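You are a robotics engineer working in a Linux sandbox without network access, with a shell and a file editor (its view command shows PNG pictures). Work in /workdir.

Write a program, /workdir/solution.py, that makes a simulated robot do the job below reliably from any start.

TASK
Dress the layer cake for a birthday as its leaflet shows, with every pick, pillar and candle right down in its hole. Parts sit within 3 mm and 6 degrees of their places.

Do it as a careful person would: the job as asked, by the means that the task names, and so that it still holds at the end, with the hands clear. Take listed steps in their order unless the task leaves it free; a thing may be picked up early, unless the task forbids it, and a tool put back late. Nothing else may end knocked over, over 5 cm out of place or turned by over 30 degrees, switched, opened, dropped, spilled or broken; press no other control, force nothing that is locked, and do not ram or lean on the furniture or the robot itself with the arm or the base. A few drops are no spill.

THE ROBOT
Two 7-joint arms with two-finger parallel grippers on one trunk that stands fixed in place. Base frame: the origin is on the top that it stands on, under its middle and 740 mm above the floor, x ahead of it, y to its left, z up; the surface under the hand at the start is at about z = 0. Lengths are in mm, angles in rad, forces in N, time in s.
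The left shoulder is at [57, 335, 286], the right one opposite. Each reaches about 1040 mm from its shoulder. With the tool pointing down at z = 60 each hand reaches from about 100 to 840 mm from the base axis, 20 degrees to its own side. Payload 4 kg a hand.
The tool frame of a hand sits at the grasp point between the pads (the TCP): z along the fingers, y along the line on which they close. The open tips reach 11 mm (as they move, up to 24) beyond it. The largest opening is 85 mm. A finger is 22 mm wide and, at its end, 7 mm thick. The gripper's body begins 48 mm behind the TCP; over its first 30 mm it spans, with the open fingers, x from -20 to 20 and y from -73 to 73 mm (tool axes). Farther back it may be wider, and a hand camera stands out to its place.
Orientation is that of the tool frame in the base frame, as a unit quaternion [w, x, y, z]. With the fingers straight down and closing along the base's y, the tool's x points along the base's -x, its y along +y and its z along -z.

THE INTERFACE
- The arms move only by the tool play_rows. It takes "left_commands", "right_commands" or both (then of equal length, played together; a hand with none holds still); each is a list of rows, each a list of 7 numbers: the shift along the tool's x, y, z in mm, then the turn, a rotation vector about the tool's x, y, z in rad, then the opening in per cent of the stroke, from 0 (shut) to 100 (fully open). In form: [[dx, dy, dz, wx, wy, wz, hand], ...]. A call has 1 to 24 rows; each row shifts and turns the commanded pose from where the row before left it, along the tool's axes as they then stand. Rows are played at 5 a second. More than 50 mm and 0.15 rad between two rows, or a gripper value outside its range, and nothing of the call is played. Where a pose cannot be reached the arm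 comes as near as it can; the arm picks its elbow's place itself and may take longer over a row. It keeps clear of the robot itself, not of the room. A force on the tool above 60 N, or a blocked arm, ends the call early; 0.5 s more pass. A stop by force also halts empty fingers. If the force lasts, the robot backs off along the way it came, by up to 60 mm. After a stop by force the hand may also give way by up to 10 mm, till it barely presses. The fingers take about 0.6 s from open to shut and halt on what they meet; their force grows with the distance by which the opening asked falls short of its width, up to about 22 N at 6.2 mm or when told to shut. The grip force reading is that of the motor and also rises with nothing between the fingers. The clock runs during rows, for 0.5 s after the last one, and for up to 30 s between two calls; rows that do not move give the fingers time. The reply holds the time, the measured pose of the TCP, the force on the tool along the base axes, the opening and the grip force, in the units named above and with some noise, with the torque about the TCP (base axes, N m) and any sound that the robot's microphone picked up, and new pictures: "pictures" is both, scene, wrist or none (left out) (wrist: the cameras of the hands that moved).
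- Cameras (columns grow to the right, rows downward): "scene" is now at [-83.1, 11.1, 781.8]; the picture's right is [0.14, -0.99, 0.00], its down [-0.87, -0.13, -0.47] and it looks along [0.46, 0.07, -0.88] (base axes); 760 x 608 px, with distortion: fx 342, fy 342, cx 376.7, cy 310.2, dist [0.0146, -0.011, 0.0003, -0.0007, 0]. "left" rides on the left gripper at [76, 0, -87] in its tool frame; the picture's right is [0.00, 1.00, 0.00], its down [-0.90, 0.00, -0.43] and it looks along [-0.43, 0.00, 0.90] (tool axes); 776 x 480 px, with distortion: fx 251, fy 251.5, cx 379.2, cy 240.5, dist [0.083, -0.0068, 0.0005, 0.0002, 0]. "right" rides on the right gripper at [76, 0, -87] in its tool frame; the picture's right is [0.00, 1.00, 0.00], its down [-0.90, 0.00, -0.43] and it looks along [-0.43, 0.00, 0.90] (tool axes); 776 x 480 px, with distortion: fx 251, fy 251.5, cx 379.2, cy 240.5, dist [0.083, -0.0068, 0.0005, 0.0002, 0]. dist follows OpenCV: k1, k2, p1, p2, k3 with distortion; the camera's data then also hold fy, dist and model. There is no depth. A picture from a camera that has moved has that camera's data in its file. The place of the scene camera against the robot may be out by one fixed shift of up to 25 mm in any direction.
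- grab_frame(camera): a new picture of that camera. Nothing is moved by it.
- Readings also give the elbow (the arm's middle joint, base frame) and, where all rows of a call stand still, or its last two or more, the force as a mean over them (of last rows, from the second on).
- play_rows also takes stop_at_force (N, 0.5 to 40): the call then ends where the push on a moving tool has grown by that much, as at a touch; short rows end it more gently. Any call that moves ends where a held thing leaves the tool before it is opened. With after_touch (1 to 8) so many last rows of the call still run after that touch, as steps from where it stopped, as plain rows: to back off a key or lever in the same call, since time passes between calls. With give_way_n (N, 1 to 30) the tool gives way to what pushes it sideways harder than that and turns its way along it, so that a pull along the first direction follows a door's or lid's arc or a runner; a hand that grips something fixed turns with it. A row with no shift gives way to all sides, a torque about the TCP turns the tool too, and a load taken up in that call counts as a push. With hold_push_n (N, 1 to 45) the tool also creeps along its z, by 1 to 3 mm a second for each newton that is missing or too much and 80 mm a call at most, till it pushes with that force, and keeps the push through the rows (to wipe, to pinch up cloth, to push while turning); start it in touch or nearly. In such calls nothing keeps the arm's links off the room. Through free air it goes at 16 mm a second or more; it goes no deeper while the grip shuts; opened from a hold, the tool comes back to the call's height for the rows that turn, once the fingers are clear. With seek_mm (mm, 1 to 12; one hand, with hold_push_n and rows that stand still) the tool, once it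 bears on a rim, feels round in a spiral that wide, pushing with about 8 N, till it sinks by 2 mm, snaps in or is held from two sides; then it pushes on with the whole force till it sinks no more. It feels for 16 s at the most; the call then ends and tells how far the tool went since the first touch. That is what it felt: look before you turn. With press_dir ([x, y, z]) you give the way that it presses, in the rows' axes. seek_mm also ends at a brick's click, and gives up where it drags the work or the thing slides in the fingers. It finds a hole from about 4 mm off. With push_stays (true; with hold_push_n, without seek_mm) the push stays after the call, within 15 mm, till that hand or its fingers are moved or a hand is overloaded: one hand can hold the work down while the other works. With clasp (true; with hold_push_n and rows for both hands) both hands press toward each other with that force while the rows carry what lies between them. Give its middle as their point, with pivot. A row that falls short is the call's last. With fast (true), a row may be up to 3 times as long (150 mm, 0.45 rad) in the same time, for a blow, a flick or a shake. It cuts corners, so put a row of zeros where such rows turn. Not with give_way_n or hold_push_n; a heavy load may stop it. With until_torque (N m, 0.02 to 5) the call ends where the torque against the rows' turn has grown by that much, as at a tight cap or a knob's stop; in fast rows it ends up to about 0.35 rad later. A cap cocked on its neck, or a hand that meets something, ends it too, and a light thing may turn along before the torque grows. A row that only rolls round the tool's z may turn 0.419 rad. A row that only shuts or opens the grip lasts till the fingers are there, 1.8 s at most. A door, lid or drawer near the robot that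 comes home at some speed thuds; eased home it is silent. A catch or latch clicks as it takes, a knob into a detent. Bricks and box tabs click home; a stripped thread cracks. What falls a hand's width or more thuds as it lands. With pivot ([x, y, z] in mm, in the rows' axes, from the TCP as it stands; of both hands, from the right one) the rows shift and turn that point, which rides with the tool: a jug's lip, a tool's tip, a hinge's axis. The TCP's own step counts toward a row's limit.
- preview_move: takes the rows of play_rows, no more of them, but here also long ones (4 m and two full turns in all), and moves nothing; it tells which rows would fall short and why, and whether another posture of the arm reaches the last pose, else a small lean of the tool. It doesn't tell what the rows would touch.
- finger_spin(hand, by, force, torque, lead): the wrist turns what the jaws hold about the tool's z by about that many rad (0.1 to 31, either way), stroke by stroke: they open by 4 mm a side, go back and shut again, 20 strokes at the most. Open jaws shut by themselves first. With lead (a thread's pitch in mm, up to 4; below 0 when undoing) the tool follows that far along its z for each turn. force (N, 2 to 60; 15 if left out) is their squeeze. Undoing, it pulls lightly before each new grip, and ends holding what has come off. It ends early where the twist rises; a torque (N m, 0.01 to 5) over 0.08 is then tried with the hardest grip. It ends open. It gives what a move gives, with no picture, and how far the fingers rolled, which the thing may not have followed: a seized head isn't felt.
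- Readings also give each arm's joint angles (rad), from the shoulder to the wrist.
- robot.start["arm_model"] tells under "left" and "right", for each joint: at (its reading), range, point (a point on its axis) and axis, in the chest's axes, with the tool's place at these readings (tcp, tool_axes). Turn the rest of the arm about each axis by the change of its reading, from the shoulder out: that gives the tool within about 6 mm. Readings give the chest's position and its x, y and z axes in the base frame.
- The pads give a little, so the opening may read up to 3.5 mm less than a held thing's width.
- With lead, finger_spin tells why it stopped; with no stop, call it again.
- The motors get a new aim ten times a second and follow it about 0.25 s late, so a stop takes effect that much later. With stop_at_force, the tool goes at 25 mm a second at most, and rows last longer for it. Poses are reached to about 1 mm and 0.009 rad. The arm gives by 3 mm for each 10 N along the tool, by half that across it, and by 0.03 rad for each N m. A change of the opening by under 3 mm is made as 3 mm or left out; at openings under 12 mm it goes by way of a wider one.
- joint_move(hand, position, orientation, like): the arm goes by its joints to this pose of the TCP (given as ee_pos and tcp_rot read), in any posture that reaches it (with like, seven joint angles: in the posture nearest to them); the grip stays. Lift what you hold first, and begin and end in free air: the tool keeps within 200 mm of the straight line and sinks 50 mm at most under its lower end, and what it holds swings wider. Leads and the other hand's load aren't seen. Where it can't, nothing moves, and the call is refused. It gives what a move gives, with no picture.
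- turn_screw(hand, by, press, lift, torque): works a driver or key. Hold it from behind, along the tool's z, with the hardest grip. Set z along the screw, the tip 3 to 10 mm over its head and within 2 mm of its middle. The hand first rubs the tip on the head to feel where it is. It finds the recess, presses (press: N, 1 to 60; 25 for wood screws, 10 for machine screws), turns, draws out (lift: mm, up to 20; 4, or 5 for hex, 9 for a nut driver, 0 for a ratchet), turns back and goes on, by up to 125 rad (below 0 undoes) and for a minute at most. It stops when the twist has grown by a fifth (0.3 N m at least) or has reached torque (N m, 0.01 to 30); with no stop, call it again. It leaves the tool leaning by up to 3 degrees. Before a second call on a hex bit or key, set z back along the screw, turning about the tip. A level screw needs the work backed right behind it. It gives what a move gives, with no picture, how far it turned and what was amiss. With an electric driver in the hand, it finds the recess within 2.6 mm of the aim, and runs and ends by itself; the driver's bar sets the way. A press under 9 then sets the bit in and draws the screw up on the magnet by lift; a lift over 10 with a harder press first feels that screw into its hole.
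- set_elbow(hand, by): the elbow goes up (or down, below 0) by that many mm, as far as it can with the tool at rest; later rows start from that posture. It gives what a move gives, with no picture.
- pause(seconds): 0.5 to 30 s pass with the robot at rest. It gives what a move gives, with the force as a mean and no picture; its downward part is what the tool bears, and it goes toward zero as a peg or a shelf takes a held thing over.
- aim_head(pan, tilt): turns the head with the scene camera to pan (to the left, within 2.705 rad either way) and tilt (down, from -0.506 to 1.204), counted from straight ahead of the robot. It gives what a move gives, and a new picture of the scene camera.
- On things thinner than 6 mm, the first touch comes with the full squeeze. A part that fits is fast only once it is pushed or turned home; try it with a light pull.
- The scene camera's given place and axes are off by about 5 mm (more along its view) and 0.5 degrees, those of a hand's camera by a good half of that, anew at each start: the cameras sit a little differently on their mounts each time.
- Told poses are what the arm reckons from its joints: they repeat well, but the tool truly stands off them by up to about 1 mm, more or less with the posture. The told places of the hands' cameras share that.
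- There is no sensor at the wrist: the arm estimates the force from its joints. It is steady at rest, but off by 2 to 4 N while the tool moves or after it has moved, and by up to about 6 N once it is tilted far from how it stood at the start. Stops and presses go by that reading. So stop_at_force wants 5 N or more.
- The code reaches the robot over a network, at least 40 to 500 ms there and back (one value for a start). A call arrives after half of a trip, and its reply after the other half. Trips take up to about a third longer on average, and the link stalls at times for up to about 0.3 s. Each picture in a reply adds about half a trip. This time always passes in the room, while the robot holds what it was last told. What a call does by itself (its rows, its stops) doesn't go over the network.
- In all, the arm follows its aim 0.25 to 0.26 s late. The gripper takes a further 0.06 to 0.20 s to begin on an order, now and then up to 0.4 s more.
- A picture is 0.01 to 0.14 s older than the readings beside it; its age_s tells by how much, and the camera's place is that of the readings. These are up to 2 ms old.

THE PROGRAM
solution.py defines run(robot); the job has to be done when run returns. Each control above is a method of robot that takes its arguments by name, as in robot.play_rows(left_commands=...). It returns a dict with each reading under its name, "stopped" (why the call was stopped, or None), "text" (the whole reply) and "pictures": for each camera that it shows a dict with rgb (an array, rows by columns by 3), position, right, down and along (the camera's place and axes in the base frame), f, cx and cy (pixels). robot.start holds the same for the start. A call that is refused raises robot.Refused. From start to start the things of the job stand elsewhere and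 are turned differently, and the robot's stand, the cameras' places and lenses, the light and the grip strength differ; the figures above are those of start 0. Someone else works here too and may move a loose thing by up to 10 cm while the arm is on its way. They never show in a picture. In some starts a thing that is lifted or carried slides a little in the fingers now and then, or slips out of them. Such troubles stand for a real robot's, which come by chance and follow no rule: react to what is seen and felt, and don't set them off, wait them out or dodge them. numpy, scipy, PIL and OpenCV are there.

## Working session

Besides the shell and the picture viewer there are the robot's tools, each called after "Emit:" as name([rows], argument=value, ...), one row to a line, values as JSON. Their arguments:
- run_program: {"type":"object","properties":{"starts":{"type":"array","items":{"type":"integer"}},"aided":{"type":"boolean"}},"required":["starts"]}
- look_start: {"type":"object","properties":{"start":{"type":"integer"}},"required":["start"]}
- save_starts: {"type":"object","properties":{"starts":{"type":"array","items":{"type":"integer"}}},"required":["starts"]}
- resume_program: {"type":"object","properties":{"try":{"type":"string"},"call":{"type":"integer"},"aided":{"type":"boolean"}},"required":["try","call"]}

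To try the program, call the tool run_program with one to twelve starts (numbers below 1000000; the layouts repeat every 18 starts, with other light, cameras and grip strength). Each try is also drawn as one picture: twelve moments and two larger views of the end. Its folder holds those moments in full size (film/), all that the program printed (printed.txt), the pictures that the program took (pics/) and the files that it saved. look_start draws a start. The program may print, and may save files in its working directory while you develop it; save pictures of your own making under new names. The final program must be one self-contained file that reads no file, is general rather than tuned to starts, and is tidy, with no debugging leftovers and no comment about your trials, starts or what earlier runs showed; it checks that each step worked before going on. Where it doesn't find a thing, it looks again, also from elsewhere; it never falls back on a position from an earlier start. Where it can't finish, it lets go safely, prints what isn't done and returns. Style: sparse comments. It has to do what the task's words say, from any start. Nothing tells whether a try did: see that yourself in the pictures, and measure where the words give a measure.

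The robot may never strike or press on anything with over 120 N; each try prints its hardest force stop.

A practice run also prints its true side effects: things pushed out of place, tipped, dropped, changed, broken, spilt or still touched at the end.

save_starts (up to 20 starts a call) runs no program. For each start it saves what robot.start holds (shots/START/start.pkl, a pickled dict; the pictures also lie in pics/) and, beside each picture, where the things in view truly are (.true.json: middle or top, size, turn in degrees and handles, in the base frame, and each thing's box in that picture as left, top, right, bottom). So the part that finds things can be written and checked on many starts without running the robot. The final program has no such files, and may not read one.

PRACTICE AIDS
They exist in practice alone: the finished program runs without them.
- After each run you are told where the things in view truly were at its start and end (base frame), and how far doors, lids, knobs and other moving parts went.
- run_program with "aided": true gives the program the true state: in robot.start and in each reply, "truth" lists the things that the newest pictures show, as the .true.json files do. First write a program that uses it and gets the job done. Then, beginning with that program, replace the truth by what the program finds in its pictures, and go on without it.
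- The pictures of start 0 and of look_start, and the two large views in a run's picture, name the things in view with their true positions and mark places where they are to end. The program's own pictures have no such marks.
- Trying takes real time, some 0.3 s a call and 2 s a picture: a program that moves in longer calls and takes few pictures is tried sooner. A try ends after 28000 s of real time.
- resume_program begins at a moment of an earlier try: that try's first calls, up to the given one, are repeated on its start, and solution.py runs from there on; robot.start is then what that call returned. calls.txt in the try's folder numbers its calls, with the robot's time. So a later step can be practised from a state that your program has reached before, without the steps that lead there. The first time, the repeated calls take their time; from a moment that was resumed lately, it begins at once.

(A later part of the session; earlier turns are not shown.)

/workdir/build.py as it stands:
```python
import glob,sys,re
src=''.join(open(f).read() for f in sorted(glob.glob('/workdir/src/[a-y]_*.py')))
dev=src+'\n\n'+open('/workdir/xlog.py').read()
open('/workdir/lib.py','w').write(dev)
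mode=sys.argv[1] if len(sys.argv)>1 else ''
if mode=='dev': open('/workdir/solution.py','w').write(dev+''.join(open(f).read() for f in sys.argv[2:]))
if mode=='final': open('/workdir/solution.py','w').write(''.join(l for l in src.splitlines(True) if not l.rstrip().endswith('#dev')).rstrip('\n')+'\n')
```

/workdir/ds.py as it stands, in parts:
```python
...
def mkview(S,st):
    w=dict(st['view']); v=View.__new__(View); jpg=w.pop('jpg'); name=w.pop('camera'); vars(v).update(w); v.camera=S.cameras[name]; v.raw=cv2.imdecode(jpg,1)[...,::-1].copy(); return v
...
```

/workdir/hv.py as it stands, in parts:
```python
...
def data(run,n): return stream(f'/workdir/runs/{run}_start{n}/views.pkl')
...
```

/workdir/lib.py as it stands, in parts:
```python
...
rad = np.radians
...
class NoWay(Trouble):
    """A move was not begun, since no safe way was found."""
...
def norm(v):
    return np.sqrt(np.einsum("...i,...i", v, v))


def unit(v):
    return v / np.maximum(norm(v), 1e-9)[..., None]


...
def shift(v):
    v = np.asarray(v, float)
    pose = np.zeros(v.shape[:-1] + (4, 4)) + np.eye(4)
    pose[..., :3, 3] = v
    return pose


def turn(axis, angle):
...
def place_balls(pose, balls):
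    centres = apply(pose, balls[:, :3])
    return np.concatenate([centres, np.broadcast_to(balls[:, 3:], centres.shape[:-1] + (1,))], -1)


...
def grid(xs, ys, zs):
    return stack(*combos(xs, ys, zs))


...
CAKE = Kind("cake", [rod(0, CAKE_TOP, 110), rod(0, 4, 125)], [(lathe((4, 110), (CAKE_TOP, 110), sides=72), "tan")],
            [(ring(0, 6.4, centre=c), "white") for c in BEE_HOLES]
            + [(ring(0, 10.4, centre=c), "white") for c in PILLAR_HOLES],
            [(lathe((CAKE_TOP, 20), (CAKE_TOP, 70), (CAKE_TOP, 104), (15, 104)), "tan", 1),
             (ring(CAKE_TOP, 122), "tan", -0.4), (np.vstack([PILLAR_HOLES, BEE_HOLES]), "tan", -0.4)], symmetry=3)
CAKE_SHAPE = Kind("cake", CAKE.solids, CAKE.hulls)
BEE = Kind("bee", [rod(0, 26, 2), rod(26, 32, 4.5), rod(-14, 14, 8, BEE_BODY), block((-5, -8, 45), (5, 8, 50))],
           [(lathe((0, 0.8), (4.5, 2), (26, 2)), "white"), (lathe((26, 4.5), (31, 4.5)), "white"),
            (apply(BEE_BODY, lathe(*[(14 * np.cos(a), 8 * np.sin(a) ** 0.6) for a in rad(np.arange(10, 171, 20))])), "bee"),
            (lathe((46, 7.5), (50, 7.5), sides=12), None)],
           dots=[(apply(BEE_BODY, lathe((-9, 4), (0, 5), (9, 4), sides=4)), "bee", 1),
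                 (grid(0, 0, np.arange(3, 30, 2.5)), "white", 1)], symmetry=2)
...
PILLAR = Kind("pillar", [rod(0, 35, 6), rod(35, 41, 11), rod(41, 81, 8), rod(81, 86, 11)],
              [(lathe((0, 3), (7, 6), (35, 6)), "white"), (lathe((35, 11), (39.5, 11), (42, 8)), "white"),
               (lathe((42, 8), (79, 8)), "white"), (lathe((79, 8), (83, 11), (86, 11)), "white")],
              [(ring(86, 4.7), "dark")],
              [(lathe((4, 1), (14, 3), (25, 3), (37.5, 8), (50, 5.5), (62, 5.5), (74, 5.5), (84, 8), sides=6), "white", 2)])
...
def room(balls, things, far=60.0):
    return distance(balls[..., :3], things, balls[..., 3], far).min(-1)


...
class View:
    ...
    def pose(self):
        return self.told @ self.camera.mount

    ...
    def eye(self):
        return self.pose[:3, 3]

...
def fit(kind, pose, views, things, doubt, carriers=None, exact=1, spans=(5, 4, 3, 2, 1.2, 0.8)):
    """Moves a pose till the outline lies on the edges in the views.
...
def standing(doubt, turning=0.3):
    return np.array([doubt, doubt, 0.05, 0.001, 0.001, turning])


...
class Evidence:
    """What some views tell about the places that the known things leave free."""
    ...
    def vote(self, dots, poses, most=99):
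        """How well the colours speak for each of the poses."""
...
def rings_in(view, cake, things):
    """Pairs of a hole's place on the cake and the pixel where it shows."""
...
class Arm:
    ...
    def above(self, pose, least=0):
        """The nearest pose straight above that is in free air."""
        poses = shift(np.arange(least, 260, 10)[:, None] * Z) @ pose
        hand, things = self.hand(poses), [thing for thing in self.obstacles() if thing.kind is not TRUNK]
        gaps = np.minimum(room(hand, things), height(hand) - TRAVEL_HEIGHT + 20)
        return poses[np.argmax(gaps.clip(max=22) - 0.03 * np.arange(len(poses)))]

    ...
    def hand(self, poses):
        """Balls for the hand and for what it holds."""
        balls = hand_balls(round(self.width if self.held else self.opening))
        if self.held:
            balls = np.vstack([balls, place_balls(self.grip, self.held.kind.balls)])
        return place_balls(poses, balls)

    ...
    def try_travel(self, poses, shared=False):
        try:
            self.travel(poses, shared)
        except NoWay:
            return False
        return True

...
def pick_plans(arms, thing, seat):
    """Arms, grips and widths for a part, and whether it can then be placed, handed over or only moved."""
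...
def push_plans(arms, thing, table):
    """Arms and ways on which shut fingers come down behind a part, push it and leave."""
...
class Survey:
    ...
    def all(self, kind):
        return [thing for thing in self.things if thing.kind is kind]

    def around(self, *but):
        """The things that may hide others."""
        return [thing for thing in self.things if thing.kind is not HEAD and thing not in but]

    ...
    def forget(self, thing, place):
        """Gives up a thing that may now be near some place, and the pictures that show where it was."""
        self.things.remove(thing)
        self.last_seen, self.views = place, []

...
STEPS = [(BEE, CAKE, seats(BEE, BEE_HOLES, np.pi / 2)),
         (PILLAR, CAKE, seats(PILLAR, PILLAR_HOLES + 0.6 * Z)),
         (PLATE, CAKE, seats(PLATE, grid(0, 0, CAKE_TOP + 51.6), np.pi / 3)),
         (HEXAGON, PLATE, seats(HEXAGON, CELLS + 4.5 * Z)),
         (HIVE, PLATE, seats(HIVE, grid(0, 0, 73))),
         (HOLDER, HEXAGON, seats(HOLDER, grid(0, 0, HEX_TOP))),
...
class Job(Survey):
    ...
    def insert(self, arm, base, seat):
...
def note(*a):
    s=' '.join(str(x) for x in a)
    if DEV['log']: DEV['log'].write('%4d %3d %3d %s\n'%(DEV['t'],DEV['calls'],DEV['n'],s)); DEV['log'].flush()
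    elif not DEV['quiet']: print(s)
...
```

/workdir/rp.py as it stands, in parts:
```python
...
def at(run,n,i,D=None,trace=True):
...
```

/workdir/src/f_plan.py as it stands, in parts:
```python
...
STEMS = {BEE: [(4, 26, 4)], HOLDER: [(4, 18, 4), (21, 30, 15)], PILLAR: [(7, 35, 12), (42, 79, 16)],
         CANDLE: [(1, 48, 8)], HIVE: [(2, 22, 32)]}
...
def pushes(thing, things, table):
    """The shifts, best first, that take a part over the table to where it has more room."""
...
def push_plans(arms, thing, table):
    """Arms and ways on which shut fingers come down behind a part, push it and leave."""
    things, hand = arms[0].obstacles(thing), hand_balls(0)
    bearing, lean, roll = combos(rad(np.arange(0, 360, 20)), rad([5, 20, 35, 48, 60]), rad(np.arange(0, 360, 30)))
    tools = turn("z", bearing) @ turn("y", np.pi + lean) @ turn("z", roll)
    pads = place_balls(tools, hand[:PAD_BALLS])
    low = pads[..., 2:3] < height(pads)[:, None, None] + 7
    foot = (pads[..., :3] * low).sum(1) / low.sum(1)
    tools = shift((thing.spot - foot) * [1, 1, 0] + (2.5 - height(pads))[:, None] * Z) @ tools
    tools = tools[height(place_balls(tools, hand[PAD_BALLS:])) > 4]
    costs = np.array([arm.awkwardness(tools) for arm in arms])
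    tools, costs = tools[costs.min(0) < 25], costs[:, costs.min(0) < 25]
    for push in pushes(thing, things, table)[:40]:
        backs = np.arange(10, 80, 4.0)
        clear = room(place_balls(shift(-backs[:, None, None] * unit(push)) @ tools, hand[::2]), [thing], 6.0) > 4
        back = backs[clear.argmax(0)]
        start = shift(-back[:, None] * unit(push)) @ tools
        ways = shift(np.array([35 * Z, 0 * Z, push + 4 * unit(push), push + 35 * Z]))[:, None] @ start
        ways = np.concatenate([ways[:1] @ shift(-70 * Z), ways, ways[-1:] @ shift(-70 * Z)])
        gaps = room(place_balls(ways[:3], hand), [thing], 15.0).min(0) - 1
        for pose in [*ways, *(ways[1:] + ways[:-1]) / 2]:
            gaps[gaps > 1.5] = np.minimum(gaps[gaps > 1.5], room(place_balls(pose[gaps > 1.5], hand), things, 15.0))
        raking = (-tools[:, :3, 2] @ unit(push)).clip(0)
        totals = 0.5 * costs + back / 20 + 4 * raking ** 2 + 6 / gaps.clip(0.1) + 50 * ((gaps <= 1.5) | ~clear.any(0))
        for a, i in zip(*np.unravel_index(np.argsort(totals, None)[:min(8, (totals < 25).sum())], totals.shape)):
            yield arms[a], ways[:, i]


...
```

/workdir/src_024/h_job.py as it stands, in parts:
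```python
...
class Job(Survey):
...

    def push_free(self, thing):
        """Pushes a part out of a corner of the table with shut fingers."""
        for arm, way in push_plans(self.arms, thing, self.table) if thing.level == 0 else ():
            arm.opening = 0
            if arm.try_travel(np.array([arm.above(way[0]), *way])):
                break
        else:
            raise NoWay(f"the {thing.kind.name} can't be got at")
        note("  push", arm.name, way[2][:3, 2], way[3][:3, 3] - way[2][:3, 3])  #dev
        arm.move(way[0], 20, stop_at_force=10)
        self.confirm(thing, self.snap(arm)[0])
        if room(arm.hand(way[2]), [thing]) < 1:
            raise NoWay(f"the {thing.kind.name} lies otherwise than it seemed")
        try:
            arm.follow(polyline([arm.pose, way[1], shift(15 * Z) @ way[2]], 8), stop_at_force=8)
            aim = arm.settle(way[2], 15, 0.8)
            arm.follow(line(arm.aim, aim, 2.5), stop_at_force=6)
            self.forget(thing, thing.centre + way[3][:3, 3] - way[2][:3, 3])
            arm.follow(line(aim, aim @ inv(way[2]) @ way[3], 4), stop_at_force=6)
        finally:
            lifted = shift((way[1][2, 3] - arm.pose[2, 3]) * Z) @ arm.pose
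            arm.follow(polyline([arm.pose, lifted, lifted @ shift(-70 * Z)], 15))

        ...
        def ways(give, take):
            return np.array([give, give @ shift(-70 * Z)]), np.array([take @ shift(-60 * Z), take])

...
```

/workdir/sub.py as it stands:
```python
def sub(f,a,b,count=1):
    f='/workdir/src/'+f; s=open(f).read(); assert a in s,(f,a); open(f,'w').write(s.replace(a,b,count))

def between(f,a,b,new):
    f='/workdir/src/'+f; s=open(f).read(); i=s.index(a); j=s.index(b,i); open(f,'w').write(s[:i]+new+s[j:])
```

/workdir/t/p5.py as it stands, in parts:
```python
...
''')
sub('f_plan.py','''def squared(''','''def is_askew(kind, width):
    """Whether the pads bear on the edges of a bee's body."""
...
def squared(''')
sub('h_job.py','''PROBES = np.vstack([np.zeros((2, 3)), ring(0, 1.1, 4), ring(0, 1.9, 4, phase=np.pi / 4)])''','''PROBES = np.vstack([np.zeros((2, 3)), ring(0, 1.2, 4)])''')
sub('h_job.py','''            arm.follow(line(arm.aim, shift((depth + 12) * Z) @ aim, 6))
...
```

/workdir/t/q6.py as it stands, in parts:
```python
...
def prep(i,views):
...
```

View /workdir/v/a.png

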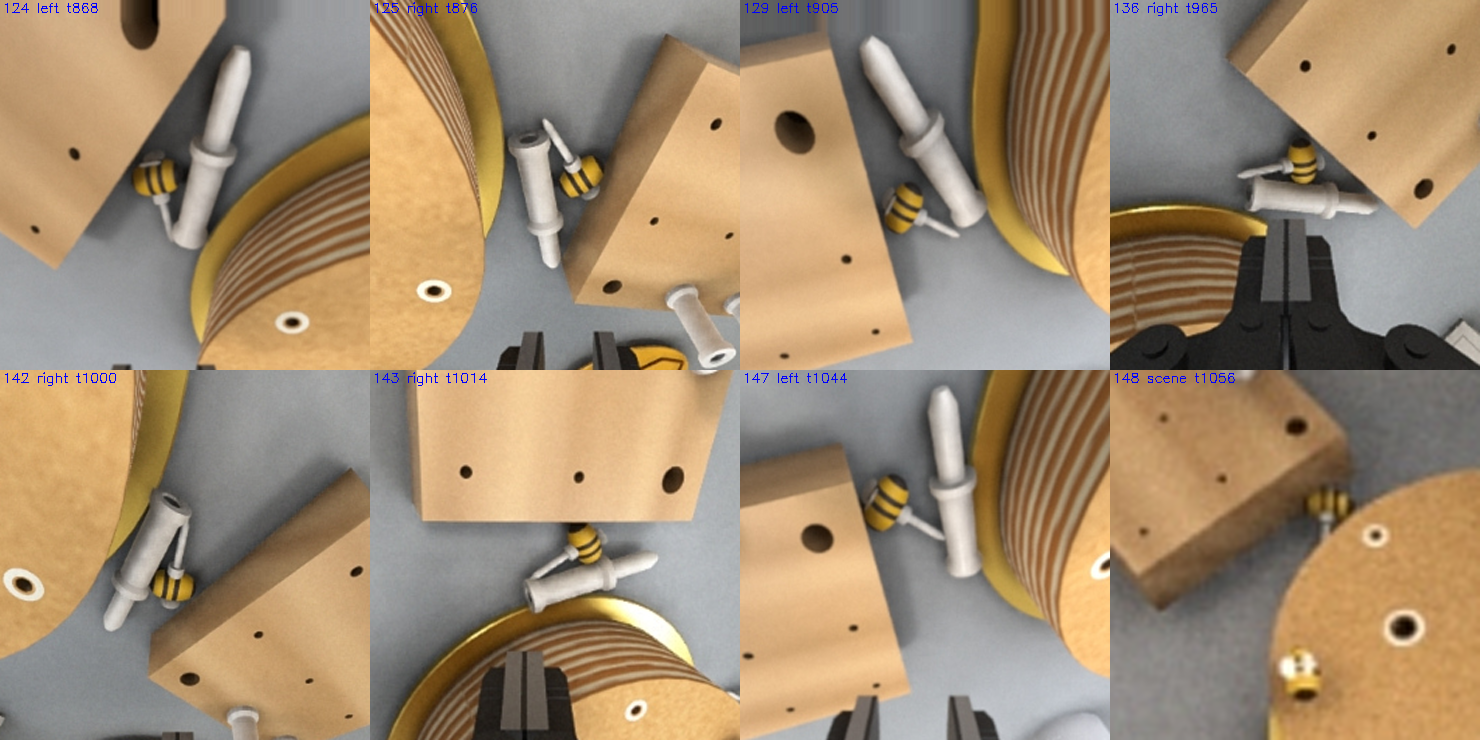

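```bash
cd /workdir && cat > t/q12.py <<'E'
import sys,time; sys.path.insert(0,'/workdir'); sys.path.insert(0,'/workdir/t')
from q6 import *
for i,views in((125,[124]),(147,[147])):
    J=prep(i,views)
    near=[th for th in J.things if th.kind in (BEE,PILLAR) and norm(th.centre-[380,200,8])<60]
    print([(t.kind.name,t.centre) for t in near])
    for th in near:
      for alone in (False,True):
        keep=J.things[:]
        if alone: J.things[:]=[t for t in keep if t is th or t not in near]
        seat=J.cake.pose@STEPS[0 if th.kind is BEE else 1][2][0]
        pl=list(itertools.islice(pick_plans(J.arms,th,seat),400))
        print(th.kind.name,'alone',alone,'plans',len(pl),[(a.name,w,u,p[:3,2].round(2)) for a,p,w,u in pl[:2]])
        pu=list(itertools.islice(push_plans(J.arms,th,J.table),200))
        u={tuple((w[3]-w[2])[:2,3].round().tolist()):0 for a,w in pu}
        print('   pushes',len(pu),list(u))
        J.things[:]=keep
E
python t/q12.py
```

```text
  table [-438.5   -61.53    0.  ] [402.74 613.43  -0.55]
  cand pillar 0.67 [383. 197.  11.] -0.02
  cand pillar 0.34 [365. 205.  11.] -0.02
[('bee', array([362.04, 223.61,   8.  ])), ('pillar', array([382.52, 196.89,  10.89]))]
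bee alone False plans 0 []
   pushes 10 [(29.0, -17.0), (24.0, -24.0)]
bee alone True plans 174 [('right', 4, 'move', array([-0.26, -0.03, -0.97])), ('right', 4, 'move', array([-0.26, -0.03, -0.97]))]
   pushes 57 [(-24.0, 24.0), (-81.0, 81.0), (24.0, -24.0), (-42.0, 42.0), (42.0, -42.0), (-59.0, 59.0), (81.0, -81.0), (59.0, -59.0), (-17.0, 29.0), (29.0, -17.0)]
pillar alone False plans 0 []
   pushes 50 [(81.0, -81.0), (33.0, -9.0), (-29.0, 17.0), (57.0, -99.0), (-51.0, 30.0), (-73.0, 42.0), (-24.0, 24.0), (-17.0, 29.0)]
pillar alone True plans 0 []
   pushes 200 [(-24.0, 24.0), (29.0, -17.0), (99.0, -57.0), (-29.0, 17.0), (-51.0, 30.0), (-17.0, 29.0), (-42.0, 42.0), (-99.0, 57.0), (-73.0, 42.0), (-81.0, 81.0), (33.0, -9.0), (-59.0, 59.0), (51.0, -30.0), (73.0, -42.0), (24.0, -24.0), (81.0, -81.0), (59.0, -59.0), (42.0, -42.0), (17.0, -29.0), (30.0, -51.0), (9.0, -33.0), (42.0, -73.0), (57.0, -99.0), (-30.0, 51.0), (-9.0, 33.0), (57.0, -15.0)]
  table [-438.5   -61.53    0.  ] [402.74 613.43  -0.55]
  cand pillar 0.67 [381. 175.  11.] -0.02
  cand pillar 0.43 [369. 186.  11.] -0.02
[('bee', array([393.1 , 197.29,   5.83])), ('pillar', array([381.2 , 175.36,  10.89]))]
bee alone False plans 0 []
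   pushes 0 []
bee alone True plans 0 []
   pushes 0 []
pillar alone False plans 200 [('right', 12, 'hand over', array([-0.37,  0.15, -0.92])), ('right', 12, 'hand over', array([-0.37,  0.15, -0.92]))]
   pushes 187 [(99.0, -57.0), (-81.0, 81.0), (-24.0, 24.0), (-17.0, 29.0), (73.0, -42.0), (29.0, -17.0), (24.0, -24.0), (-30.0, 51.0), (81.0, -81.0), (-42.0, 42.0), (51.0, -30.0), (17.0, -29.0), (-29.0, 17.0), (-59.0, 59.0), (-42.0, 73.0), (-51.0, 30.0), (59.0, -59.0), (-57.0, 99.0), (42.0, -42.0), (30.0, -51.0), (-73.0, 42.0), (-99.0, 57.0), (57.0, -99.0), (9.0, -33.0)]
pillar alone True plans 200 [('right', 12, 'hand over', array([-0.6 ,  0.24, -0.77])), ('right', 12, 'hand over', array([-0.71,  0.39, -0.59]))]
   pushes 200 [(99.0, -57.0), (-17.0, 29.0), (73.0, -42.0), (29.0, -17.0), (-24.0, 24.0), (-81.0, 81.0), (51.0, -30.0), (-30.0, 51.0), (-42.0, 42.0), (-42.0, 73.0), (-59.0, 59.0), (-57.0, 99.0), (24.0, -24.0), (81.0, -81.0), (-33.0, 9.0), (17.0, -29.0), (-29.0, 17.0), (-51.0, 30.0), (59.0, -59.0), (42.0, -42.0), (30.0, -51.0), (-73.0, 42.0), (42.0, -73.0), (-99.0, 57.0), (57.0, -99.0)]
```

```bash
cd /workdir && python - <<'E'
from sub import *
between('h_job.py','    def push_free(self, thing):','        note("  push"','''    def push_free(self, wanted):
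        """Pushes a part out of a corner of the table with shut fingers; a part that lies against it goes first."""
        heap = [thing for thing in self.around(wanted) if thing.kind in STEMS and thing.level == 0
                and room(place_balls(thing.pose, thing.kind.balls), [wanted]) < 8] + [wanted]
        for thing, arm, way in (plan for part in heap if part.level == 0 for plan in push_plans(self.arms, part, self.table)):
            arm.opening = 0
            if arm.try_travel(np.array([arm.above(way[0]), *way])):
                break
        else:
            raise NoWay(f"the {wanted.kind.name} can't be got at")
''')
sub('h_job.py','''note("  push", arm.name,''','''note("  push", thing.kind.name, arm.name,''')
sub('h_job.py','''            self.forget(thing, thing.centre + way[3][:3, 3] - way[2][:3, 3])
''','''            for part in [part for part in heap if part in self.things]:
                self.forget(part, wanted.centre + (way[3][:3, 3] - way[2][:3, 3]) * (thing is wanted))
''')
sub('f_plan.py','''    """Arms and ways on which shut fingers come down behind a part, push it and leave."""''','''    """The part, arms and ways on which shut fingers come down behind it, push it and leave."""''')
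sub('f_plan.py','''    for push in pushes(thing, things, table)[:40]:
        backs = np.arange(10, 80, 4.0)
        clear = room(place_balls(shift(-backs[:, None, None] * unit(push)) @ tools, hand[::2]), [thing], 6.0) > 4
        back = backs[clear.argmax(0)]
        start = shift(-back[:, None] * unit(push)) @ tools
''','''    for aside, push in itertools.product((0, 9, -9), pushes(thing, things, table)[:40]):
        backs = np.arange(10, 80, 4.0)
        starts = shift(aside * np.cross(Z, unit(push)) - backs[:, None, None] * unit(push)) @ tools
        clear = room(place_balls(starts, hand[::2]), [thing], 6.0) > 4
        back, start = backs[clear.argmax(0)], starts[clear.argmax(0), np.arange(len(tools))]
''')
sub('f_plan.py','''            yield arms[a], ways[:, i]''','''            yield thing, arms[a], ways[:, i]''')
E
python build.py; sed -i 's/for a,w in pu}/for _,a,w in pu}/' t/q12.py; time python t/q12.py | cut -c1-260
```

```text
  table [-438.5   -61.53    0.  ] [402.74 613.43  -0.55]
  cand pillar 0.67 [383. 197.  11.] -0.02
  cand pillar 0.34 [365. 205.  11.] -0.02
[('bee', array([362.04, 223.61,   8.  ])), ('pillar', array([382.52, 196.89,  10.89]))]
bee alone False plans 0 []
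   pushes 10 [(29.0, -17.0), (24.0, -24.0)]
bee alone True plans 174 [('right', 4, 'move', array([-0.26, -0.03, -0.97])), ('right', 4, 'move', array([-0.26, -0.03, -0.97]))]
   pushes 195 [(-24.0, 24.0), (-81.0, 81.0), (24.0, -24.0), (-42.0, 42.0), (42.0, -42.0), (-59.0, 59.0), (81.0, -81.0), (59.0, -59.0), (-17.0, 29.0), (29.0, -17.0), (-51.0, 30.0), (-29.0, 17.0), (-99.0, 57.0), (-73.0, 42.0), (17.0, -29.0), (30.0, -51.0), (42.0
pillar alone False plans 0 []
   pushes 200 [(81.0, -81.0), (33.0, -9.0), (-29.0, 17.0), (57.0, -99.0), (-51.0, 30.0), (-73.0, 42.0), (-24.0, 24.0), (-17.0, 29.0), (-33.0, 9.0), (-57.0, 15.0), (-99.0, 57.0), (-81.0, 81.0), (-42.0, 42.0), (29.0, -17.0), (99.0, -57.0), (51.0, -30.0), (73.0, 
pillar alone True plans 0 []
   pushes 200 [(-24.0, 24.0), (29.0, -17.0), (99.0, -57.0), (-29.0, 17.0), (-51.0, 30.0), (-17.0, 29.0), (-42.0, 42.0), (-99.0, 57.0), (-73.0, 42.0), (-81.0, 81.0), (33.0, -9.0), (-59.0, 59.0), (51.0, -30.0), (73.0, -42.0), (24.0, -24.0), (81.0, -81.0), (59.0,
  table [-438.5   -61.53    0.  ] [402.74 613.43  -0.55]
  cand pillar 0.67 [381. 175.  11.] -0.02
  cand pillar 0.43 [369. 186.  11.] -0.02
[('bee', array([393.1 , 197.29,   5.83])), ('pillar', array([381.2 , 175.36,  10.89]))]
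bee alone False plans 0 []
   pushes 59 [(-24.0, 24.0), (-42.0, 42.0), (-81.0, 81.0), (-59.0, 59.0), (81.0, -81.0), (59.0, -59.0), (24.0, -24.0), (42.0, -42.0)]
bee alone True plans 0 []
   pushes 120 [(-29.0, 17.0), (-51.0, 30.0), (-99.0, 57.0), (-24.0, 24.0), (-73.0, 42.0), (-42.0, 42.0), (-81.0, 81.0), (-59.0, 59.0), (81.0, -81.0), (59.0, -59.0), (24.0, -24.0), (42.0, -42.0), (99.0, -57.0), (73.0, -42.0), (29.0, -17.0)]
pillar alone False plans 200 [('right', 12, 'hand over', array([-0.37,  0.15, -0.92])), ('right', 12, 'hand over', array([-0.37,  0.15, -0.92]))]
   pushes 200 [(99.0, -57.0), (-81.0, 81.0), (-24.0, 24.0), (-17.0, 29.0), (73.0, -42.0), (29.0, -17.0), (24.0, -24.0), (-30.0, 51.0), (81.0, -81.0), (-42.0, 42.0), (51.0, -30.0), (17.0, -29.0), (-29.0, 17.0), (-59.0, 59.0), (-42.0, 73.0), (-51.0, 30.0), (59.0
pillar alone True plans 200 [('right', 12, 'hand over', array([-0.6 ,  0.24, -0.77])), ('right', 12, 'hand over', array([-0.71,  0.39, -0.59]))]
   pushes 200 [(99.0, -57.0), (-17.0, 29.0), (73.0, -42.0), (29.0, -17.0), (-24.0, 24.0), (-81.0, 81.0), (51.0, -30.0), (-30.0, 51.0), (-42.0, 42.0), (-42.0, 73.0), (-59.0, 59.0), (-57.0, 99.0), (24.0, -24.0), (81.0, -81.0), (-33.0, 9.0), (17.0, -29.0), (-29.0
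real	2m26.882s
user	4m40.828s
sys	0m5.687s
```

```bash
cd /workdir && cat > t/q13.py <<'E'
import sys,time; sys.path.insert(0,'/workdir')
from rp import *
# cake yaw choice on recorded calibration views
for run,n in (('024',16),('024',12),('024',13),('024',15)):
    D=data(run,n); J=at(run,n,20,D); true=J.cake.pose.copy()
    for name,idx in (('left',range(4,9)),('right',range(9,14))):
        V=[mkview(J,D[k]) for k in idx]
        assert all(v.camera.name==name for v in V),[v.camera.name for v in V]
        J.cameras[name].mount=np.eye(4)
        out=[]
        for off in ((0,0),(12,-9),(-15,10)):
            p0=true@shift((*off,0))@turn('z',rad(60+2))
            steps=np.arange(-30,31,2.0); poses=p0@shift(grid(steps,steps,0))
            pose=poses[Evidence(V[:1],[]).vote(CAKE.dots[:2],poses).argmax()]
            p=fit(CAKE_SHAPE,pose,V[:1],[],standing(8,0.001),spans=(8,6,4,3))[0]
            out.append(((p-true)[:2,3].round(1).tolist(),[sum(len(rings_in(v,q,[])) for v in V) for q in p@turn('z',rad([0,60]))]))
        print(n,name,out)
E
python t/q13.py
```

```text
16 left [([-3.1, -1.7], [31, 17]), ([-3.1, -2.1], [31, 17]), ([-3.0, -1.8], [31, 17])]
16 right [([-2.5, -2.9], [34, 20]), ([-2.5, -2.9], [34, 20]), ([-2.4, -2.9], [34, 20])]
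12 left [([5.7, 4.3], [13, 24]), ([2.6, 2.3], [14, 25]), ([6.0, 4.3], [13, 24])]
12 right [([2.4, -0.1], [15, 27]), ([2.4, -0.0], [15, 27]), ([2.4, -0.0], [15, 27])]
13 left [([0.4, -3.4], [23, 38]), ([0.3, -3.4], [23, 38]), ([0.2, -3.4], [23, 38])]
13 right [([-0.8, 0.4], [21, 35]), ([-0.9, 0.4], [21, 35]), ([-0.8, 0.4], [21, 35])]
15 left [([1.7, -0.5], [23, 38]), ([1.7, -0.6], [23, 38]), ([1.7, -0.6], [23, 38])]
15 right [([-0.5, -3.8], [21, 36]), ([-0.5, -3.8], [21, 36]), ([-0.5, -3.8], [21, 36])]
```

```bash
cd /workdir && python build.py dev && cp -r src src_025 && python -c "import solution"
```

```text
(no output)
```

Emit:
run_program(starts=[30,31,33,34,27,29], aided=true)

```text
start 30: the program ran to its end; ended at 3628 s after 1773 calls; force stops 0; side effects: none; picture: runs/025_start30/film.png
truly, at the start (base frame, mm): layer cake middle [279.0, 88.0, 39.0], turned -135.0 degrees; cake pillar middle [514.0, 292.0, 50.0], turned -135.0 degrees; cake pillar middle [475.0, 253.0, 50.0], turned -135.0 degrees; cake pillar middle [382.0, 197.0, 11.0], turned -107.0 degrees; honeycomb plate middle [643.0, 168.0, 37.0], turned -174.0 degrees; hexagon cake middle [83.0, 145.0, 18.0], turned -116.0 degrees; birthday candle middle [242.0, -154.0, 36.0], turned -165.0 degrees; hexagon cake middle [95.0, -54.0, 18.0], turned -159.0 degrees; candle holder middle [411.0, -18.0, 8.0], turned 17.0 degrees; birthday candle middle [194.0, -167.0, 36.0], turned -165.0 degrees; hexagon cake middle [-110.0, 57.0, 18.0], turned 113.0 degrees; candle holder middle [204.0, -199.0, 8.0], turned -115.0 degrees; birthday candle middle [146.0, -180.0, 36.0], turned -165.0 degrees; sugar bee middle [483.0, 39.0, 8.0], turned 75.0 degrees; sugar bee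 middle [289.0, 401.0, 6.0], turned -169.0 degrees; sugar bee middle [538.0, 346.0, 9.0], turned 71.0 degrees
truly, at the end (base frame, mm): layer cake middle [279.0, 88.0, 39.0], turned -135.0 degrees; honeycomb plate middle [278.0, 88.0, 157.0], turned 105.0 degrees; hexagon cake middle [248.0, 118.0, 152.0], turned 165.0 degrees; candle holder middle [247.0, 117.0, 169.0], turned 49.0 degrees; birthday candle middle [268.0, 50.0, 203.0], turned 3.0 degrees; hexagon cake middle [317.0, 99.0, 152.0], turned -135.0 degrees; candle holder middle [268.0, 50.0, 169.0], turned 67.0 degrees; birthday candle middle [317.0, 99.0, 203.0], turned -146.0 degrees; hexagon cake middle [268.0, 49.0, 152.0], turned -75.0 degrees; candle holder middle [316.0, 99.0, 169.0], turned 143.0 degrees; birthday candle middle [248.0, 117.0, 203.0], turned -21.0 degrees; sugar bee middle [712.0, -10.0, 8.0], turned 57.0 degrees; sugar bee middle [214.0, 23.0, 75.0], turned 135.0 degrees; sugar bee middle [344.0, 153.0, 75.0], turned 135.0 degrees; sugar bee middle [255.0, 177.0, 75.0], turned 15.0 degrees; sugar bee middle [190.0, 112.0, 75.0], turned 75.0 degrees

start 31: the program ran to its end; ended at 2157 s after 1398 calls; force stops 0; side effects: none; picture: runs/025_start31/film.png
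truly, at the start (base frame, mm): layer cake middle [339.0, -11.0, 39.0], turned -90.0 degrees; cake pillar middle [354.0, 375.0, 11.0], turned 95.0 degrees; cake pillar middle [357.0, 215.0, 50.0], turned -90.0 degrees; cake pillar middle [357.0, 160.0, 50.0], turned -90.0 degrees; honeycomb plate middle [460.0, 215.0, 37.0], turned -90.0 degrees; hexagon cake middle [153.0, -135.0, 18.0], turned -118.0 degrees; candle holder middle [463.0, -305.0, 8.0], turned -98.0 degrees; birthday candle middle [368.0, -178.0, 36.0], turned -91.0 degrees; hexagon cake middle [229.0, -328.0, 18.0], turned -62.0 degrees; candle holder middle [357.0, -432.0, 8.0], turned 148.0 degrees; birthday candle middle [368.0, -228.0, 36.0], turned -91.0 degrees; hexagon cake middle [157.0, -421.0, 18.0], turned -4.0 degrees; candle holder middle [400.0, -184.0, 8.0], turned -150.0 degrees; birthday candle middle [367.0, -278.0, 36.0], turned -91.0 degrees; sugar bee middle [528.0, 321.0, 23.0], turned -5.0 degrees; sugar bee middle [423.0, 368.0, 8.0], turned -160.0 degrees
truly, at the end (base frame, mm): layer cake middle [339.0, -11.0, 39.0], turned -90.0 degrees; honeycomb plate middle [339.0, -12.0, 157.0], turned -90.0 degrees; hexagon cake middle [299.0, -13.0, 152.0], turned 90.0 degrees; candle holder middle [359.0, -47.0, 169.0], turned -29.0 degrees; birthday candle middle [359.0, -47.0, 203.0], turned -7.0 degrees; hexagon cake middle [359.0, -48.0, 152.0], turned -30.0 degrees; candle holder middle [299.0, -13.0, 169.0], turned 141.0 degrees; birthday candle middle [359.0, 23.0, 203.0], turned -142.0 degrees; hexagon cake middle [359.0, 24.0, 152.0], turned 150.0 degrees; candle holder middle [360.0, 24.0, 169.0], turned -19.0 degrees; birthday candle middle [299.0, -13.0, 203.0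], turned -143.0 degrees; sugar bee middle [259.0, -58.0, 75.0], turned -60.0 degrees; sugar bee middle [339.0, -103.0, 75.0], turned 180.0 degrees; sugar bee middle [340.0, 80.0, 75.0], turned 180.0 degrees; sugar bee middle [419.0, -57.0, 75.0], turned -120.0 degrees; sugar bee middle [260.0, 35.0, 75.0], turned 60.0 degrees

start 33: the program ran to its end; ended at 2114 s after 1465 calls; force stops 0; side effects: none; picture: runs/025_start33/film.png
truly, at the start (base frame, mm): layer cake middle [335.0, 110.0, 39.0], turned -90.0 degrees; cake pillar middle [286.0, 423.0, 11.0], turned -156.0 degrees; cake pillar middle [269.0, 341.0, 50.0], turned -82.0 degrees; cake pillar middle [474.0, 289.0, 11.0], turned -7.0 degrees; honeycomb plate middle [557.0, 436.0, 37.0], turned 88.0 degrees; hexagon cake middle [226.0, -76.0, 18.0], turned -72.0 degrees; candle holder middle [499.0, -181.0, 8.0], turned -89.0 degrees; birthday candle middle [369.0, -61.0, 36.0], turned -95.0 degrees; hexagon cake middle [217.0, -176.0, 18.0], turned -157.0 degrees; candle holder middle [396.0, -49.0, 8.0], turned 158.0 degrees; birthday candle middle [365.0, -111.0, 36.0], turned -95.0 degrees; hexagon cake middle [285.0, -270.0, 18.0], turned -58.0 degrees; candle holder middle [399.0, -253.0, 8.0], turned -48.0 degrees; birthday candle middle [361.0, -161.0, 36.0], turned -95.0 degrees; sugar bee middle [186.0, 508.0, 8.0], turned -68.0 degrees; sugar bee middle [150.0, 403.0, 38.0], turned -135.0 degrees
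truly, at the end (base frame, mm): layer cake middle [335.0, 110.0, 39.0], turned -90.0 degrees; honeycomb plate middle [334.0, 109.0, 157.0], turned 30.0 degrees; hexagon cake middle [355.0, 145.0, 152.0], turned -30.0 degrees; candle holder middle [293.0, 110.0, 169.0], turned -7.0 degrees; birthday candle middle [353.0, 75.0, 203.0], turned -92.0 degrees; hexagon cake middle [293.0, 110.0, 152.0], turned 29.0 degrees; candle holder middle [353.0, 75.0, 169.0], turned -61.0 degrees; birthday candle middle [293.0, 110.0, 203.0], turned -109.0 degrees; hexagon cake middle [354.0, 74.0, 152.0], turned 31.0 degrees; candle holder middle [355.0, 145.0, 169.0], turned -26.0 degrees; birthday candle middle [354.0, 145.0, 203.0], turned -13.0 degrees; sugar bee middle [255.0, 156.0, 75.0], turned 61.0 degrees; sugar bee middle [335.0, 18.0, 75.0], turned -179.0 degrees; sugar bee middle [415.0, 64.0, 75.0], turned -120.0 degrees; sugar bee middle [335.0, 202.0, 75.0], turned -179.0 degrees; sugar bee middle [255.0, 64.0, 75.0], turned 120.0 degrees

start 34: the program ran to its end; ended at 2066 s after 1439 calls; force stops 0; side effects: none; picture: runs/025_start34/film.png
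truly, at the start (base frame, mm): layer cake middle [336.0, 65.0, 39.0], turned -88.0 degrees; cake pillar middle [284.0, 469.0, 11.0], turned -113.0 degrees; cake pillar middle [357.0, 315.0, 50.0], turned -90.0 degrees; cake pillar middle [357.0, 260.0, 50.0], turned -90.0 degrees; honeycomb plate middle [583.0, 359.0, 37.0], turned 55.0 degrees; hexagon cake middle [179.0, -121.0, 18.0], turned 97.0 degrees; candle holder middle [375.0, -308.0, 8.0], turned -92.0 degrees; birthday candle middle [392.0, -122.0, 36.0], turned -92.0 degrees; hexagon cake middle [148.0, -210.0, 18.0], turned 63.0 degrees; candle holder middle [468.0, -235.0, 8.0], turned 121.0 degrees; birthday candle middle [391.0, -172.0, 36.0], turned -92.0 degrees; hexagon cake middle [238.0, -294.0, 18.0], turned -99.0 degrees; candle holder middle [289.0, -93.0, 8.0], turned -136.0 degrees; birthday candle middle [389.0, -222.0, 36.0], turned -92.0 degrees; sugar bee middle [162.0, 212.0, 8.0], turned -62.0 degrees; sugar bee middle [254.0, 429.0, 8.0], turned 136.0 degrees
truly, at the end (base frame, mm): layer cake middle [336.0, 65.0, 39.0], turned -88.0 degrees; cake pillar middle [382.0, 66.0, 87.0], turned 94.0 degrees; honeycomb plate middle [335.0, 64.0, 157.0], turned 32.0 degrees; hexagon cake middle [355.0, 100.0, 152.0], turned 152.0 degrees; candle holder middle [355.0, 100.0, 169.0], turned 18.0 degrees; birthday candle middle [294.0, 62.0, 203.0], turned 16.0 degrees; hexagon cake middle [293.0, 62.0, 152.0], turned -89.0 degrees; candle holder middle [293.0, 62.0, 169.0], turned 16.0 degrees; birthday candle middle [356.0, 30.0, 203.0], turned -108.0 degrees; hexagon cake middle [356.0, 29.0, 152.0], turned -28.0 degrees; candle holder middle [356.0, 30.0, 169.0], turned 179.0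 degrees; birthday candle middle [355.0, 100.0, 203.0], turned -20.0 degrees; sugar bee middle [417.0, 21.0, 75.0], turned -119.0 degrees; sugar bee middle [255.0, 109.0, 75.0], turned -119.0 degrees; sugar bee middle [338.0, -27.0, 75.0], turned -179.0 degrees; sugar bee middle [415.0, 113.0, 75.0], turned -59.0 degrees

start 27: the program ran to its end; ended at 3837 s after 2149 calls; force stops 0; side effects: none; picture: runs/025_start27/film.png
truly, at the start (base frame, mm): layer cake middle [335.0, -40.0, 39.0], turned -90.0 degrees; cake pillar middle [449.0, 362.0, 11.0], turned -136.0 degrees; cake pillar middle [357.0, 215.0, 50.0], turned -90.0 degrees; cake pillar middle [392.0, 111.0, 11.0], turned -87.0 degrees; honeycomb plate middle [460.0, 215.0, 37.0], turned -90.0 degrees; hexagon cake middle [91.0, -47.0, 18.0], turned 3.0 degrees; candle holder middle [434.0, -402.0, 8.0], turned -63.0 degrees; birthday candle middle [367.0, -246.0, 36.0], turned -95.0 degrees; hexagon cake middle [119.0, -204.0, 18.0], turned -95.0 degrees; candle holder middle [162.0, -71.0, 8.0], turned -2.0 degrees; birthday candle middle [363.0, -296.0, 36.0], turned -95.0 degrees; hexagon cake middle [272.0, -419.0, 18.0], turned 177.0 degrees; candle holder middle [422.0, -322.0, 8.0], turned 115.0 degrees; birthday candle middle [359.0, -346.0, 36.0], turned -95.0 degrees; sugar bee middle [331.0, 299.0, 9.0], turned -1.0 degrees; sugar bee middle [476.0, 115.0, 19.0], turned 117.0 degrees
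truly, at the end (base frame, mm): layer cake middle [335.0, -40.0, 39.0], turned -90.0 degrees; cake pillar middle [312.0, -80.0, 87.0], turned 39.0 degrees; honeycomb plate middle [335.0, -41.0, 157.0], turned -90.0 degrees; hexagon cake middle [355.0, -7.0, 152.0], turned 90.0 degrees; candle holder middle [294.0, -41.0, 169.0], turned 100.0 degrees; birthday candle middle [355.0, -8.0, 203.0], turned -73.0 degrees; hexagon cake middle [294.0, -41.0, 152.0], turned 90.0 degrees; candle holder middle [355.0, -77.0, 169.0], turned -75.0 degrees; birthday candle middle [355.0, -77.0, 203.0], turned 128.0 degrees; hexagon cake middle [355.0, -77.0, 152.0], turned -150.0 degrees; candle holder middle [354.0, -8.0, 169.0], turned 65.0 degrees; birthday candle middle [294.0, -41.0, 203.0], turned 49.0 degrees; sugar bee middle [414.0, -87.0, 75.0], turned 60.0 degrees; sugar bee middle [255.0, -86.0, 75.0], turned -60.0 degrees; sugar bee middle [415.0, 6.0, 75.0], turned 120.0 degrees; sugar bee middle [256.0, 6.0, 75.0], turned -120.0 degrees

start 29: the program ran to its end; ended at 2115 s after 1520 calls; force stops 0; side effects: none; picture: runs/025_start29/film.png
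truly, at the start (base frame, mm): layer cake middle [335.0, 160.0, 39.0], turned -90.0 degrees; cake pillar middle [357.0, 470.0, 50.0], turned -90.0 degrees; cake pillar middle [357.0, 415.0, 50.0], turned -90.0 degrees; cake pillar middle [392.0, 304.0, 11.0], turned 37.0 degrees; honeycomb plate middle [561.0, 446.0, 37.0], turned 69.0 degrees; hexagon cake middle [125.0, 41.0, 18.0], turned -84.0 degrees; candle holder middle [251.0, -143.0, 8.0], turned -54.0 degrees; birthday candle middle [398.0, -6.0, 36.0], turned -86.0 degrees; hexagon cake middle [354.0, -235.0, 18.0], turned -84.0 degrees; candle holder middle [502.0, 126.0, 8.0], turned 164.0 degrees; birthday candle middle [402.0, -56.0, 36.0], turned -86.0 degrees; hexagon cake middle [115.0, -160.0, 18.0], turned 85.0 degrees; candle holder middle [250.0, -98.0, 8.0], turned 52.0 degrees; birthday candle middle [405.0, -106.0, 36.0], turned -86.0 degrees; sugar bee middle [299.0, 533.0, 8.0], turned -34.0 degrees; sugar bee middle [208.0, 479.0, 8.0], turned -30.0 degrees
truly, at the end (base frame, mm): layer cake middle [335.0, 160.0, 39.0], turned -90.0 degrees; cake pillar middle [381.0, 159.0, 87.0], turned -179.0 degrees; cake pillar middle [312.0, 119.0, 87.0], turned -145.0 degrees; cake pillar middle [312.0, 199.0, 87.0], turned -153.0 degrees; honeycomb plate middle [336.0, 159.0, 157.0], turned 30.0 degrees; hexagon cake middle [355.0, 196.0, 152.0], turned -90.0 degrees; candle holder middle [355.0, 196.0, 169.0], turned 176.0 degrees; birthday candle middle [355.0, 196.0, 203.0], turned -86.0 degrees; hexagon cake middle [357.0, 124.0, 152.0], turned 150.0 degrees; candle holder middle [295.0, 159.0, 169.0], turned 119.0 degrees; birthday candle middle [356.0, 124.0, 203.0], turned -105.0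 degrees; hexagon cake middle [296.0, 159.0, 152.0], turned 150.0 degrees; candle holder middle [357.0, 124.0, 169.0], turned -69.0 degrees; birthday candle middle [295.0, 159.0, 203.0], turned 26.0 degrees; sugar bee middle [335.0, 68.0, 75.0], turned 180.0 degrees; sugar bee middle [414.0, 114.0, 75.0], turned -120.0 degrees
```

```bash
cd /workdir; for s in 30 31 33 34 27 29; do echo "=== $s"; cat runs/025_start$s/printed.txt | head -5; grep -E '!!|GAVE|STOP|GONE|SOUND|lost|push|REFUSED|SURVEYED' runs/025_start$s/log.txt | cut -c1-150 | head -70; done
```

```text
=== 30
 141  56  29 SURVEYED missing [] cpu 25
 169  68  33 STOP play_rows stopped in row 5 (left hand): the force on the tool changed by as much as was asked; the c
 169  68  33 !!  the left arm did not get there: stopped in row 5 (left hand): the force on the tool changed by as much as was asked; the commanded po
 308 147  48   push bee right [ 0.3  0.2 -0.9] [80.6 80.6  0. ]
 332 157  49 !!  the bee can't be gripped where it is
 464 232  66 !!  the bee does not sit in its place
 502 247  71   push bee right [-0.3  0.5 -0.8] [17.  29.4  0. ]
 519 254  72 !!  the bee can't be gripped where it is
 552 266  76   push bee left [ 0.1 -0.7 -0.7] [ 29.4 -17.    0. ]
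 569 273  77 !!  the bee can't be gripped where it is
 711 351  94   push bee left [ 0.2 -0.3 -0.9] [ 0. 84.  0.]
 732 360  95 !!  the bee can't be gripped where it is
 815 401 106 !!  there is no place to look from
 830 407 108 !!  there is no place to look from
 845 413 110 !!  there is no place to look from
 869 422 111 !!  the bee has to be gripped anew
 961 463 122 !!  there is no place to look from
 977 469 124 !!  there is no place to look from
 991 475 126 !!  there is no place to look from
1014 484 127 !!  the bee has to be gripped anew
1036 493 131   push pillar right [-0.1 -0.1 -1. ] [ 80.6 -80.6   0. ]
1056 500 132 !!  the bee can't be gripped where it is
1081 509 136   push pillar left [ 0.1 -0.6 -0.8] [ 41.7 -41.7   0. ]
1100 516 137 !!  the bee can't be gripped where it is
1178 552 148 !!  there is no place to look from
1193 558 150 !!  there is no place to look from
1208 564 152 !!  there is no place to look from
1233 573 153 !!  the bee has to be gripped anew
1320 612 164 !!  there is no place to look from
1326 614 164 GAVE UP there is no place to look from
1412 666 174   push bee right [ 0.3  0.1 -0.9] [ 21.7 -81.1   0. ]
1429 672 175 !!  the bee can't be gripped where it is
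1456 682 179   push bee right [ 0.6 -0.5 -0.7] [ 41.7 -41.7   0. ]
1473 688 180 !!  the bee can't be gripped where it is
1505 701 186   lost bee [625.7  32.3   8. ]
1505 701 186 !!  the bee is not where it was
2217 1098 275 STOP play_rows stopped in row 2 (right hand): the held thing left the tool; the commanded pose is now the
2219 1099 275 STOP play_rows stopped in row 2 (right hand): the held thing left the tool; the commanded pose is now the
2314 1155 286 STOP play_rows stopped in row 2 (right hand): the held thing left the tool; the commanded pose is now the
2392 1197 297   lost holder [-114.   -77.5    7.6]
2738 1354 343 !!  the other hand can't get at the holder
2745 1357 344 !!  the other hand can't get at the holder
2762 1364 345 !!  the holder has to be gripped anew
3105 1517 381 !!  the hands find no place to meet
3131 1523 384 !!  the other hand can't get at the holder
3152 1531 385 !!  the holder has to be gripped anew
=== 31
 196  80  43 SURVEYED missing ['bee'] cpu 37
 527 293  91   push bee left [-0.5 -0.2 -0.8] [-42.   72.7   0. ]
 545 301  92 !!  the bee can't be gripped where it is
 563 311  96   push bee left [-0.5 -0.2 -0.8] [ 0. 84.  0.]
 580 318  97 !!  the bee can't be gripped where it is
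 727 401 114   push bee left [-0.3  0.1 -0.9] [-32.8  -8.8   0. ]
 741 407 115 !!  the bee can't be gripped where it is
1599 985 233 STOP play_rows stopped in row 1 (right hand): the held thing left the tool; the commanded pose is now the
=== 33
 181  78  43 SURVEYED missing ['bee'] cpu 25
 577 336 113 !!  the bee lies otherwise than it seemed
 589 340 114   push bee left [-0.2 -0.3 -0.9] [ 41.7 -41.7   0. ]
 604 347 115 !!  the bee can't be gripped where it is
 620 358 119   push bee right [-0.  -0.1 -1. ] [   0. -114.    0.]
 639 367 120 !!  the bee can't be gripped where it is
 761 456 140   lost bee [148.4 401.9  39. ]
 761 456 140 !!  the bee is not where it was
1424 956 242 STOP play_rows stopped in row 2 (left hand): the held thing left the tool; the commanded pose is now the 
1489 1000 253   lost hexagon cake [ 284. -270.   18.]
1489 1000 253 !!  the hexagon cake is not where it was
1562 1047 263 STOP play_rows stopped in row 1 (left hand): the held thing left the tool; the commanded pose is now the 
1642 1105 277   lost holder [397.4 -50.3   7.6]
1825 1239 303   push holder left [-0.3  0.1 -0.9] [ 57.  -98.7   0. ]
1844 1248 304 !!  the holder can't be gripped where it is
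=== 34
 140  58  27 SURVEYED missing [] cpu 21
 500 305  76   push bee right [-0.1  0.3 -0.9] [-59.4 -59.4   0. ]
 515 312  77 !!  the bee can't be gripped where it is
 558 335  84 !!  the fingers missed the bee
 779 488 113   lost bee [111.  165.9   5.8]
 779 488 113 !!  the bee is not where it was
 825 512 121 !!  the other hand can't get at the bee
 833 515 122 !!  the other hand can't get at the bee
 852 523 123 !!  the bee has to be gripped anew
1186 772 169 !!  there is no place to look from
1449 972 206 STOP play_rows stopped in row 1 (left hand): the held thing left the tool; the commanded pose is now the 
1618 1091 233   lost holder [ 469.2 -234.4    7.6]
=== 27
 193  81  43 SURVEYED missing ['bee'] cpu 29
 661 380 107   push bee right [ 0.1 -0.3 -0.9] [-110.1  -29.5    0. ]
 679 387 108 !!  the bee can't be gripped where it is
 810 469 126   push bee left [-0.3 -0.2 -0.9] [34.  0.  0.]
 826 478 127 !!  the bee can't be gripped where it is
 869 495 133   push bee left [-0.3 -0.2 -0.9] [-98.7  57.    0. ]
 870 497 134   lost bee [346.2 298.2   9.5]
 870 497 134 !!  the bee is not where it was
1017 559 167 !!  no bee is to be seen
1145 619 200 !!  no bee is to be seen
1264 670 226   lost bee [346.4 298.1   9.5]
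1264 670 226 !!  the bee is not where it was
1386 728 259 !!  no bee is to be seen
1479 766 279   push bee left [-0.3 -0.2 -0.9] [-98.7  57.    0. ]
1481 768 280   lost bee [346.4 298.    9.5]
1481 768 280 !!  the bee is not where it was
1619 831 313 !!  no bee is to be seen
1669 857 327   lost bee [346.6 298.2   9.5]
1669 857 327 !!  the bee is not where it was
1787 914 360 !!  no bee is to be seen
1930 975 393 !!  no bee is to be seen
2081 1040 426 !!  no bee is to be seen
2137 1065 438   push bee left [-0.3 -0.2 -0.9] [-98.7  57.    0. ]
2139 1067 439   lost bee [346.5 296.8   9. ]
2139 1067 439 !!  the bee is not where it was
2268 1127 472 !!  no bee is to be seen
2319 1148 482   push bee left [-0.3 -0.2 -0.9] [-98.7  57.    0. ]
2321 1150 483   lost bee [346.1 297.9   9.5]
2321 1150 483 !!  the bee is not where it was
2462 1213 516 !!  no bee is to be seen
2469 1215 516 GAVE UP no bee is to be seen
2857 1496 563 STOP play_rows stopped in row 2 (left hand): the held thing left the tool; the commanded pose is now the 
2925 1541 574   lost hexagon cake [ 272.3 -418.4   18. ]
2925 1541 574 !!  the hexagon cake is not where it was
3000 1594 586 !!  the hexagon cake does not sit in its place
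3145 1693 608 STOP play_rows stopped in row 1 (left hand): the held thing left the tool; the commanded pose is now the 
3471 1911 654 !!  the left arm finds no way
3489 1914 655 !!  the left arm finds no way
3517 1923 656 !!  the holder has to be gripped anew
=== 29
  96  41  21 SURVEYED missing [] cpu 13
 156  71  26 !!  the bee has to be gripped anew
 358 211  61 STOP play_rows stopped in row 1 (right hand): the held thing left the tool; the commanded pose is now the
 361 214  63 !!  the bee can't be made out in the hand
 364 216  63   GONE at [254.6 113.3 147.6] yaw -60 tilt 0
 612 383  96 STOP play_rows stopped in row 6 (left hand): the held thing left the tool; the commanded pose is now the 
 612 383  96 !!  the left arm did not get there: stopped in row 6 (left hand): the held thing left the tool; the commanded pose is now the measured on
 614 384  96   GONE at [335.7 537.  125.3] yaw 81 tilt 70
 651 405 102 !!  the other hand can't get at the bee
 651 406 103 !!  the other hand can't get at the bee
 667 413 104 !!  the bee has to be gripped anew
 782 504 123   push bee left [-0.3 -0.2 -0.9] [-80.6  80.6   0. ]
 802 515 124 !!  the bee can't be gripped where it is
1254 863 188   lost plate [561.  445.1  36.5]
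1254 863 188 !!  the plate is not where it was
1410 979 214 STOP play_rows stopped in row 2 (left hand): the held thing left the tool; the commanded pose is now the 
1416 983 214 STOP play_rows stopped in row 1 (left hand): the held thing left the tool; the commanded pose is now the 
1456 1012 221 !!  the hexagon cake does not sit in its place
1565 1087 238 STOP play_rows stopped in row 2 (right hand): the held thing left the tool; the commanded pose is now the
```

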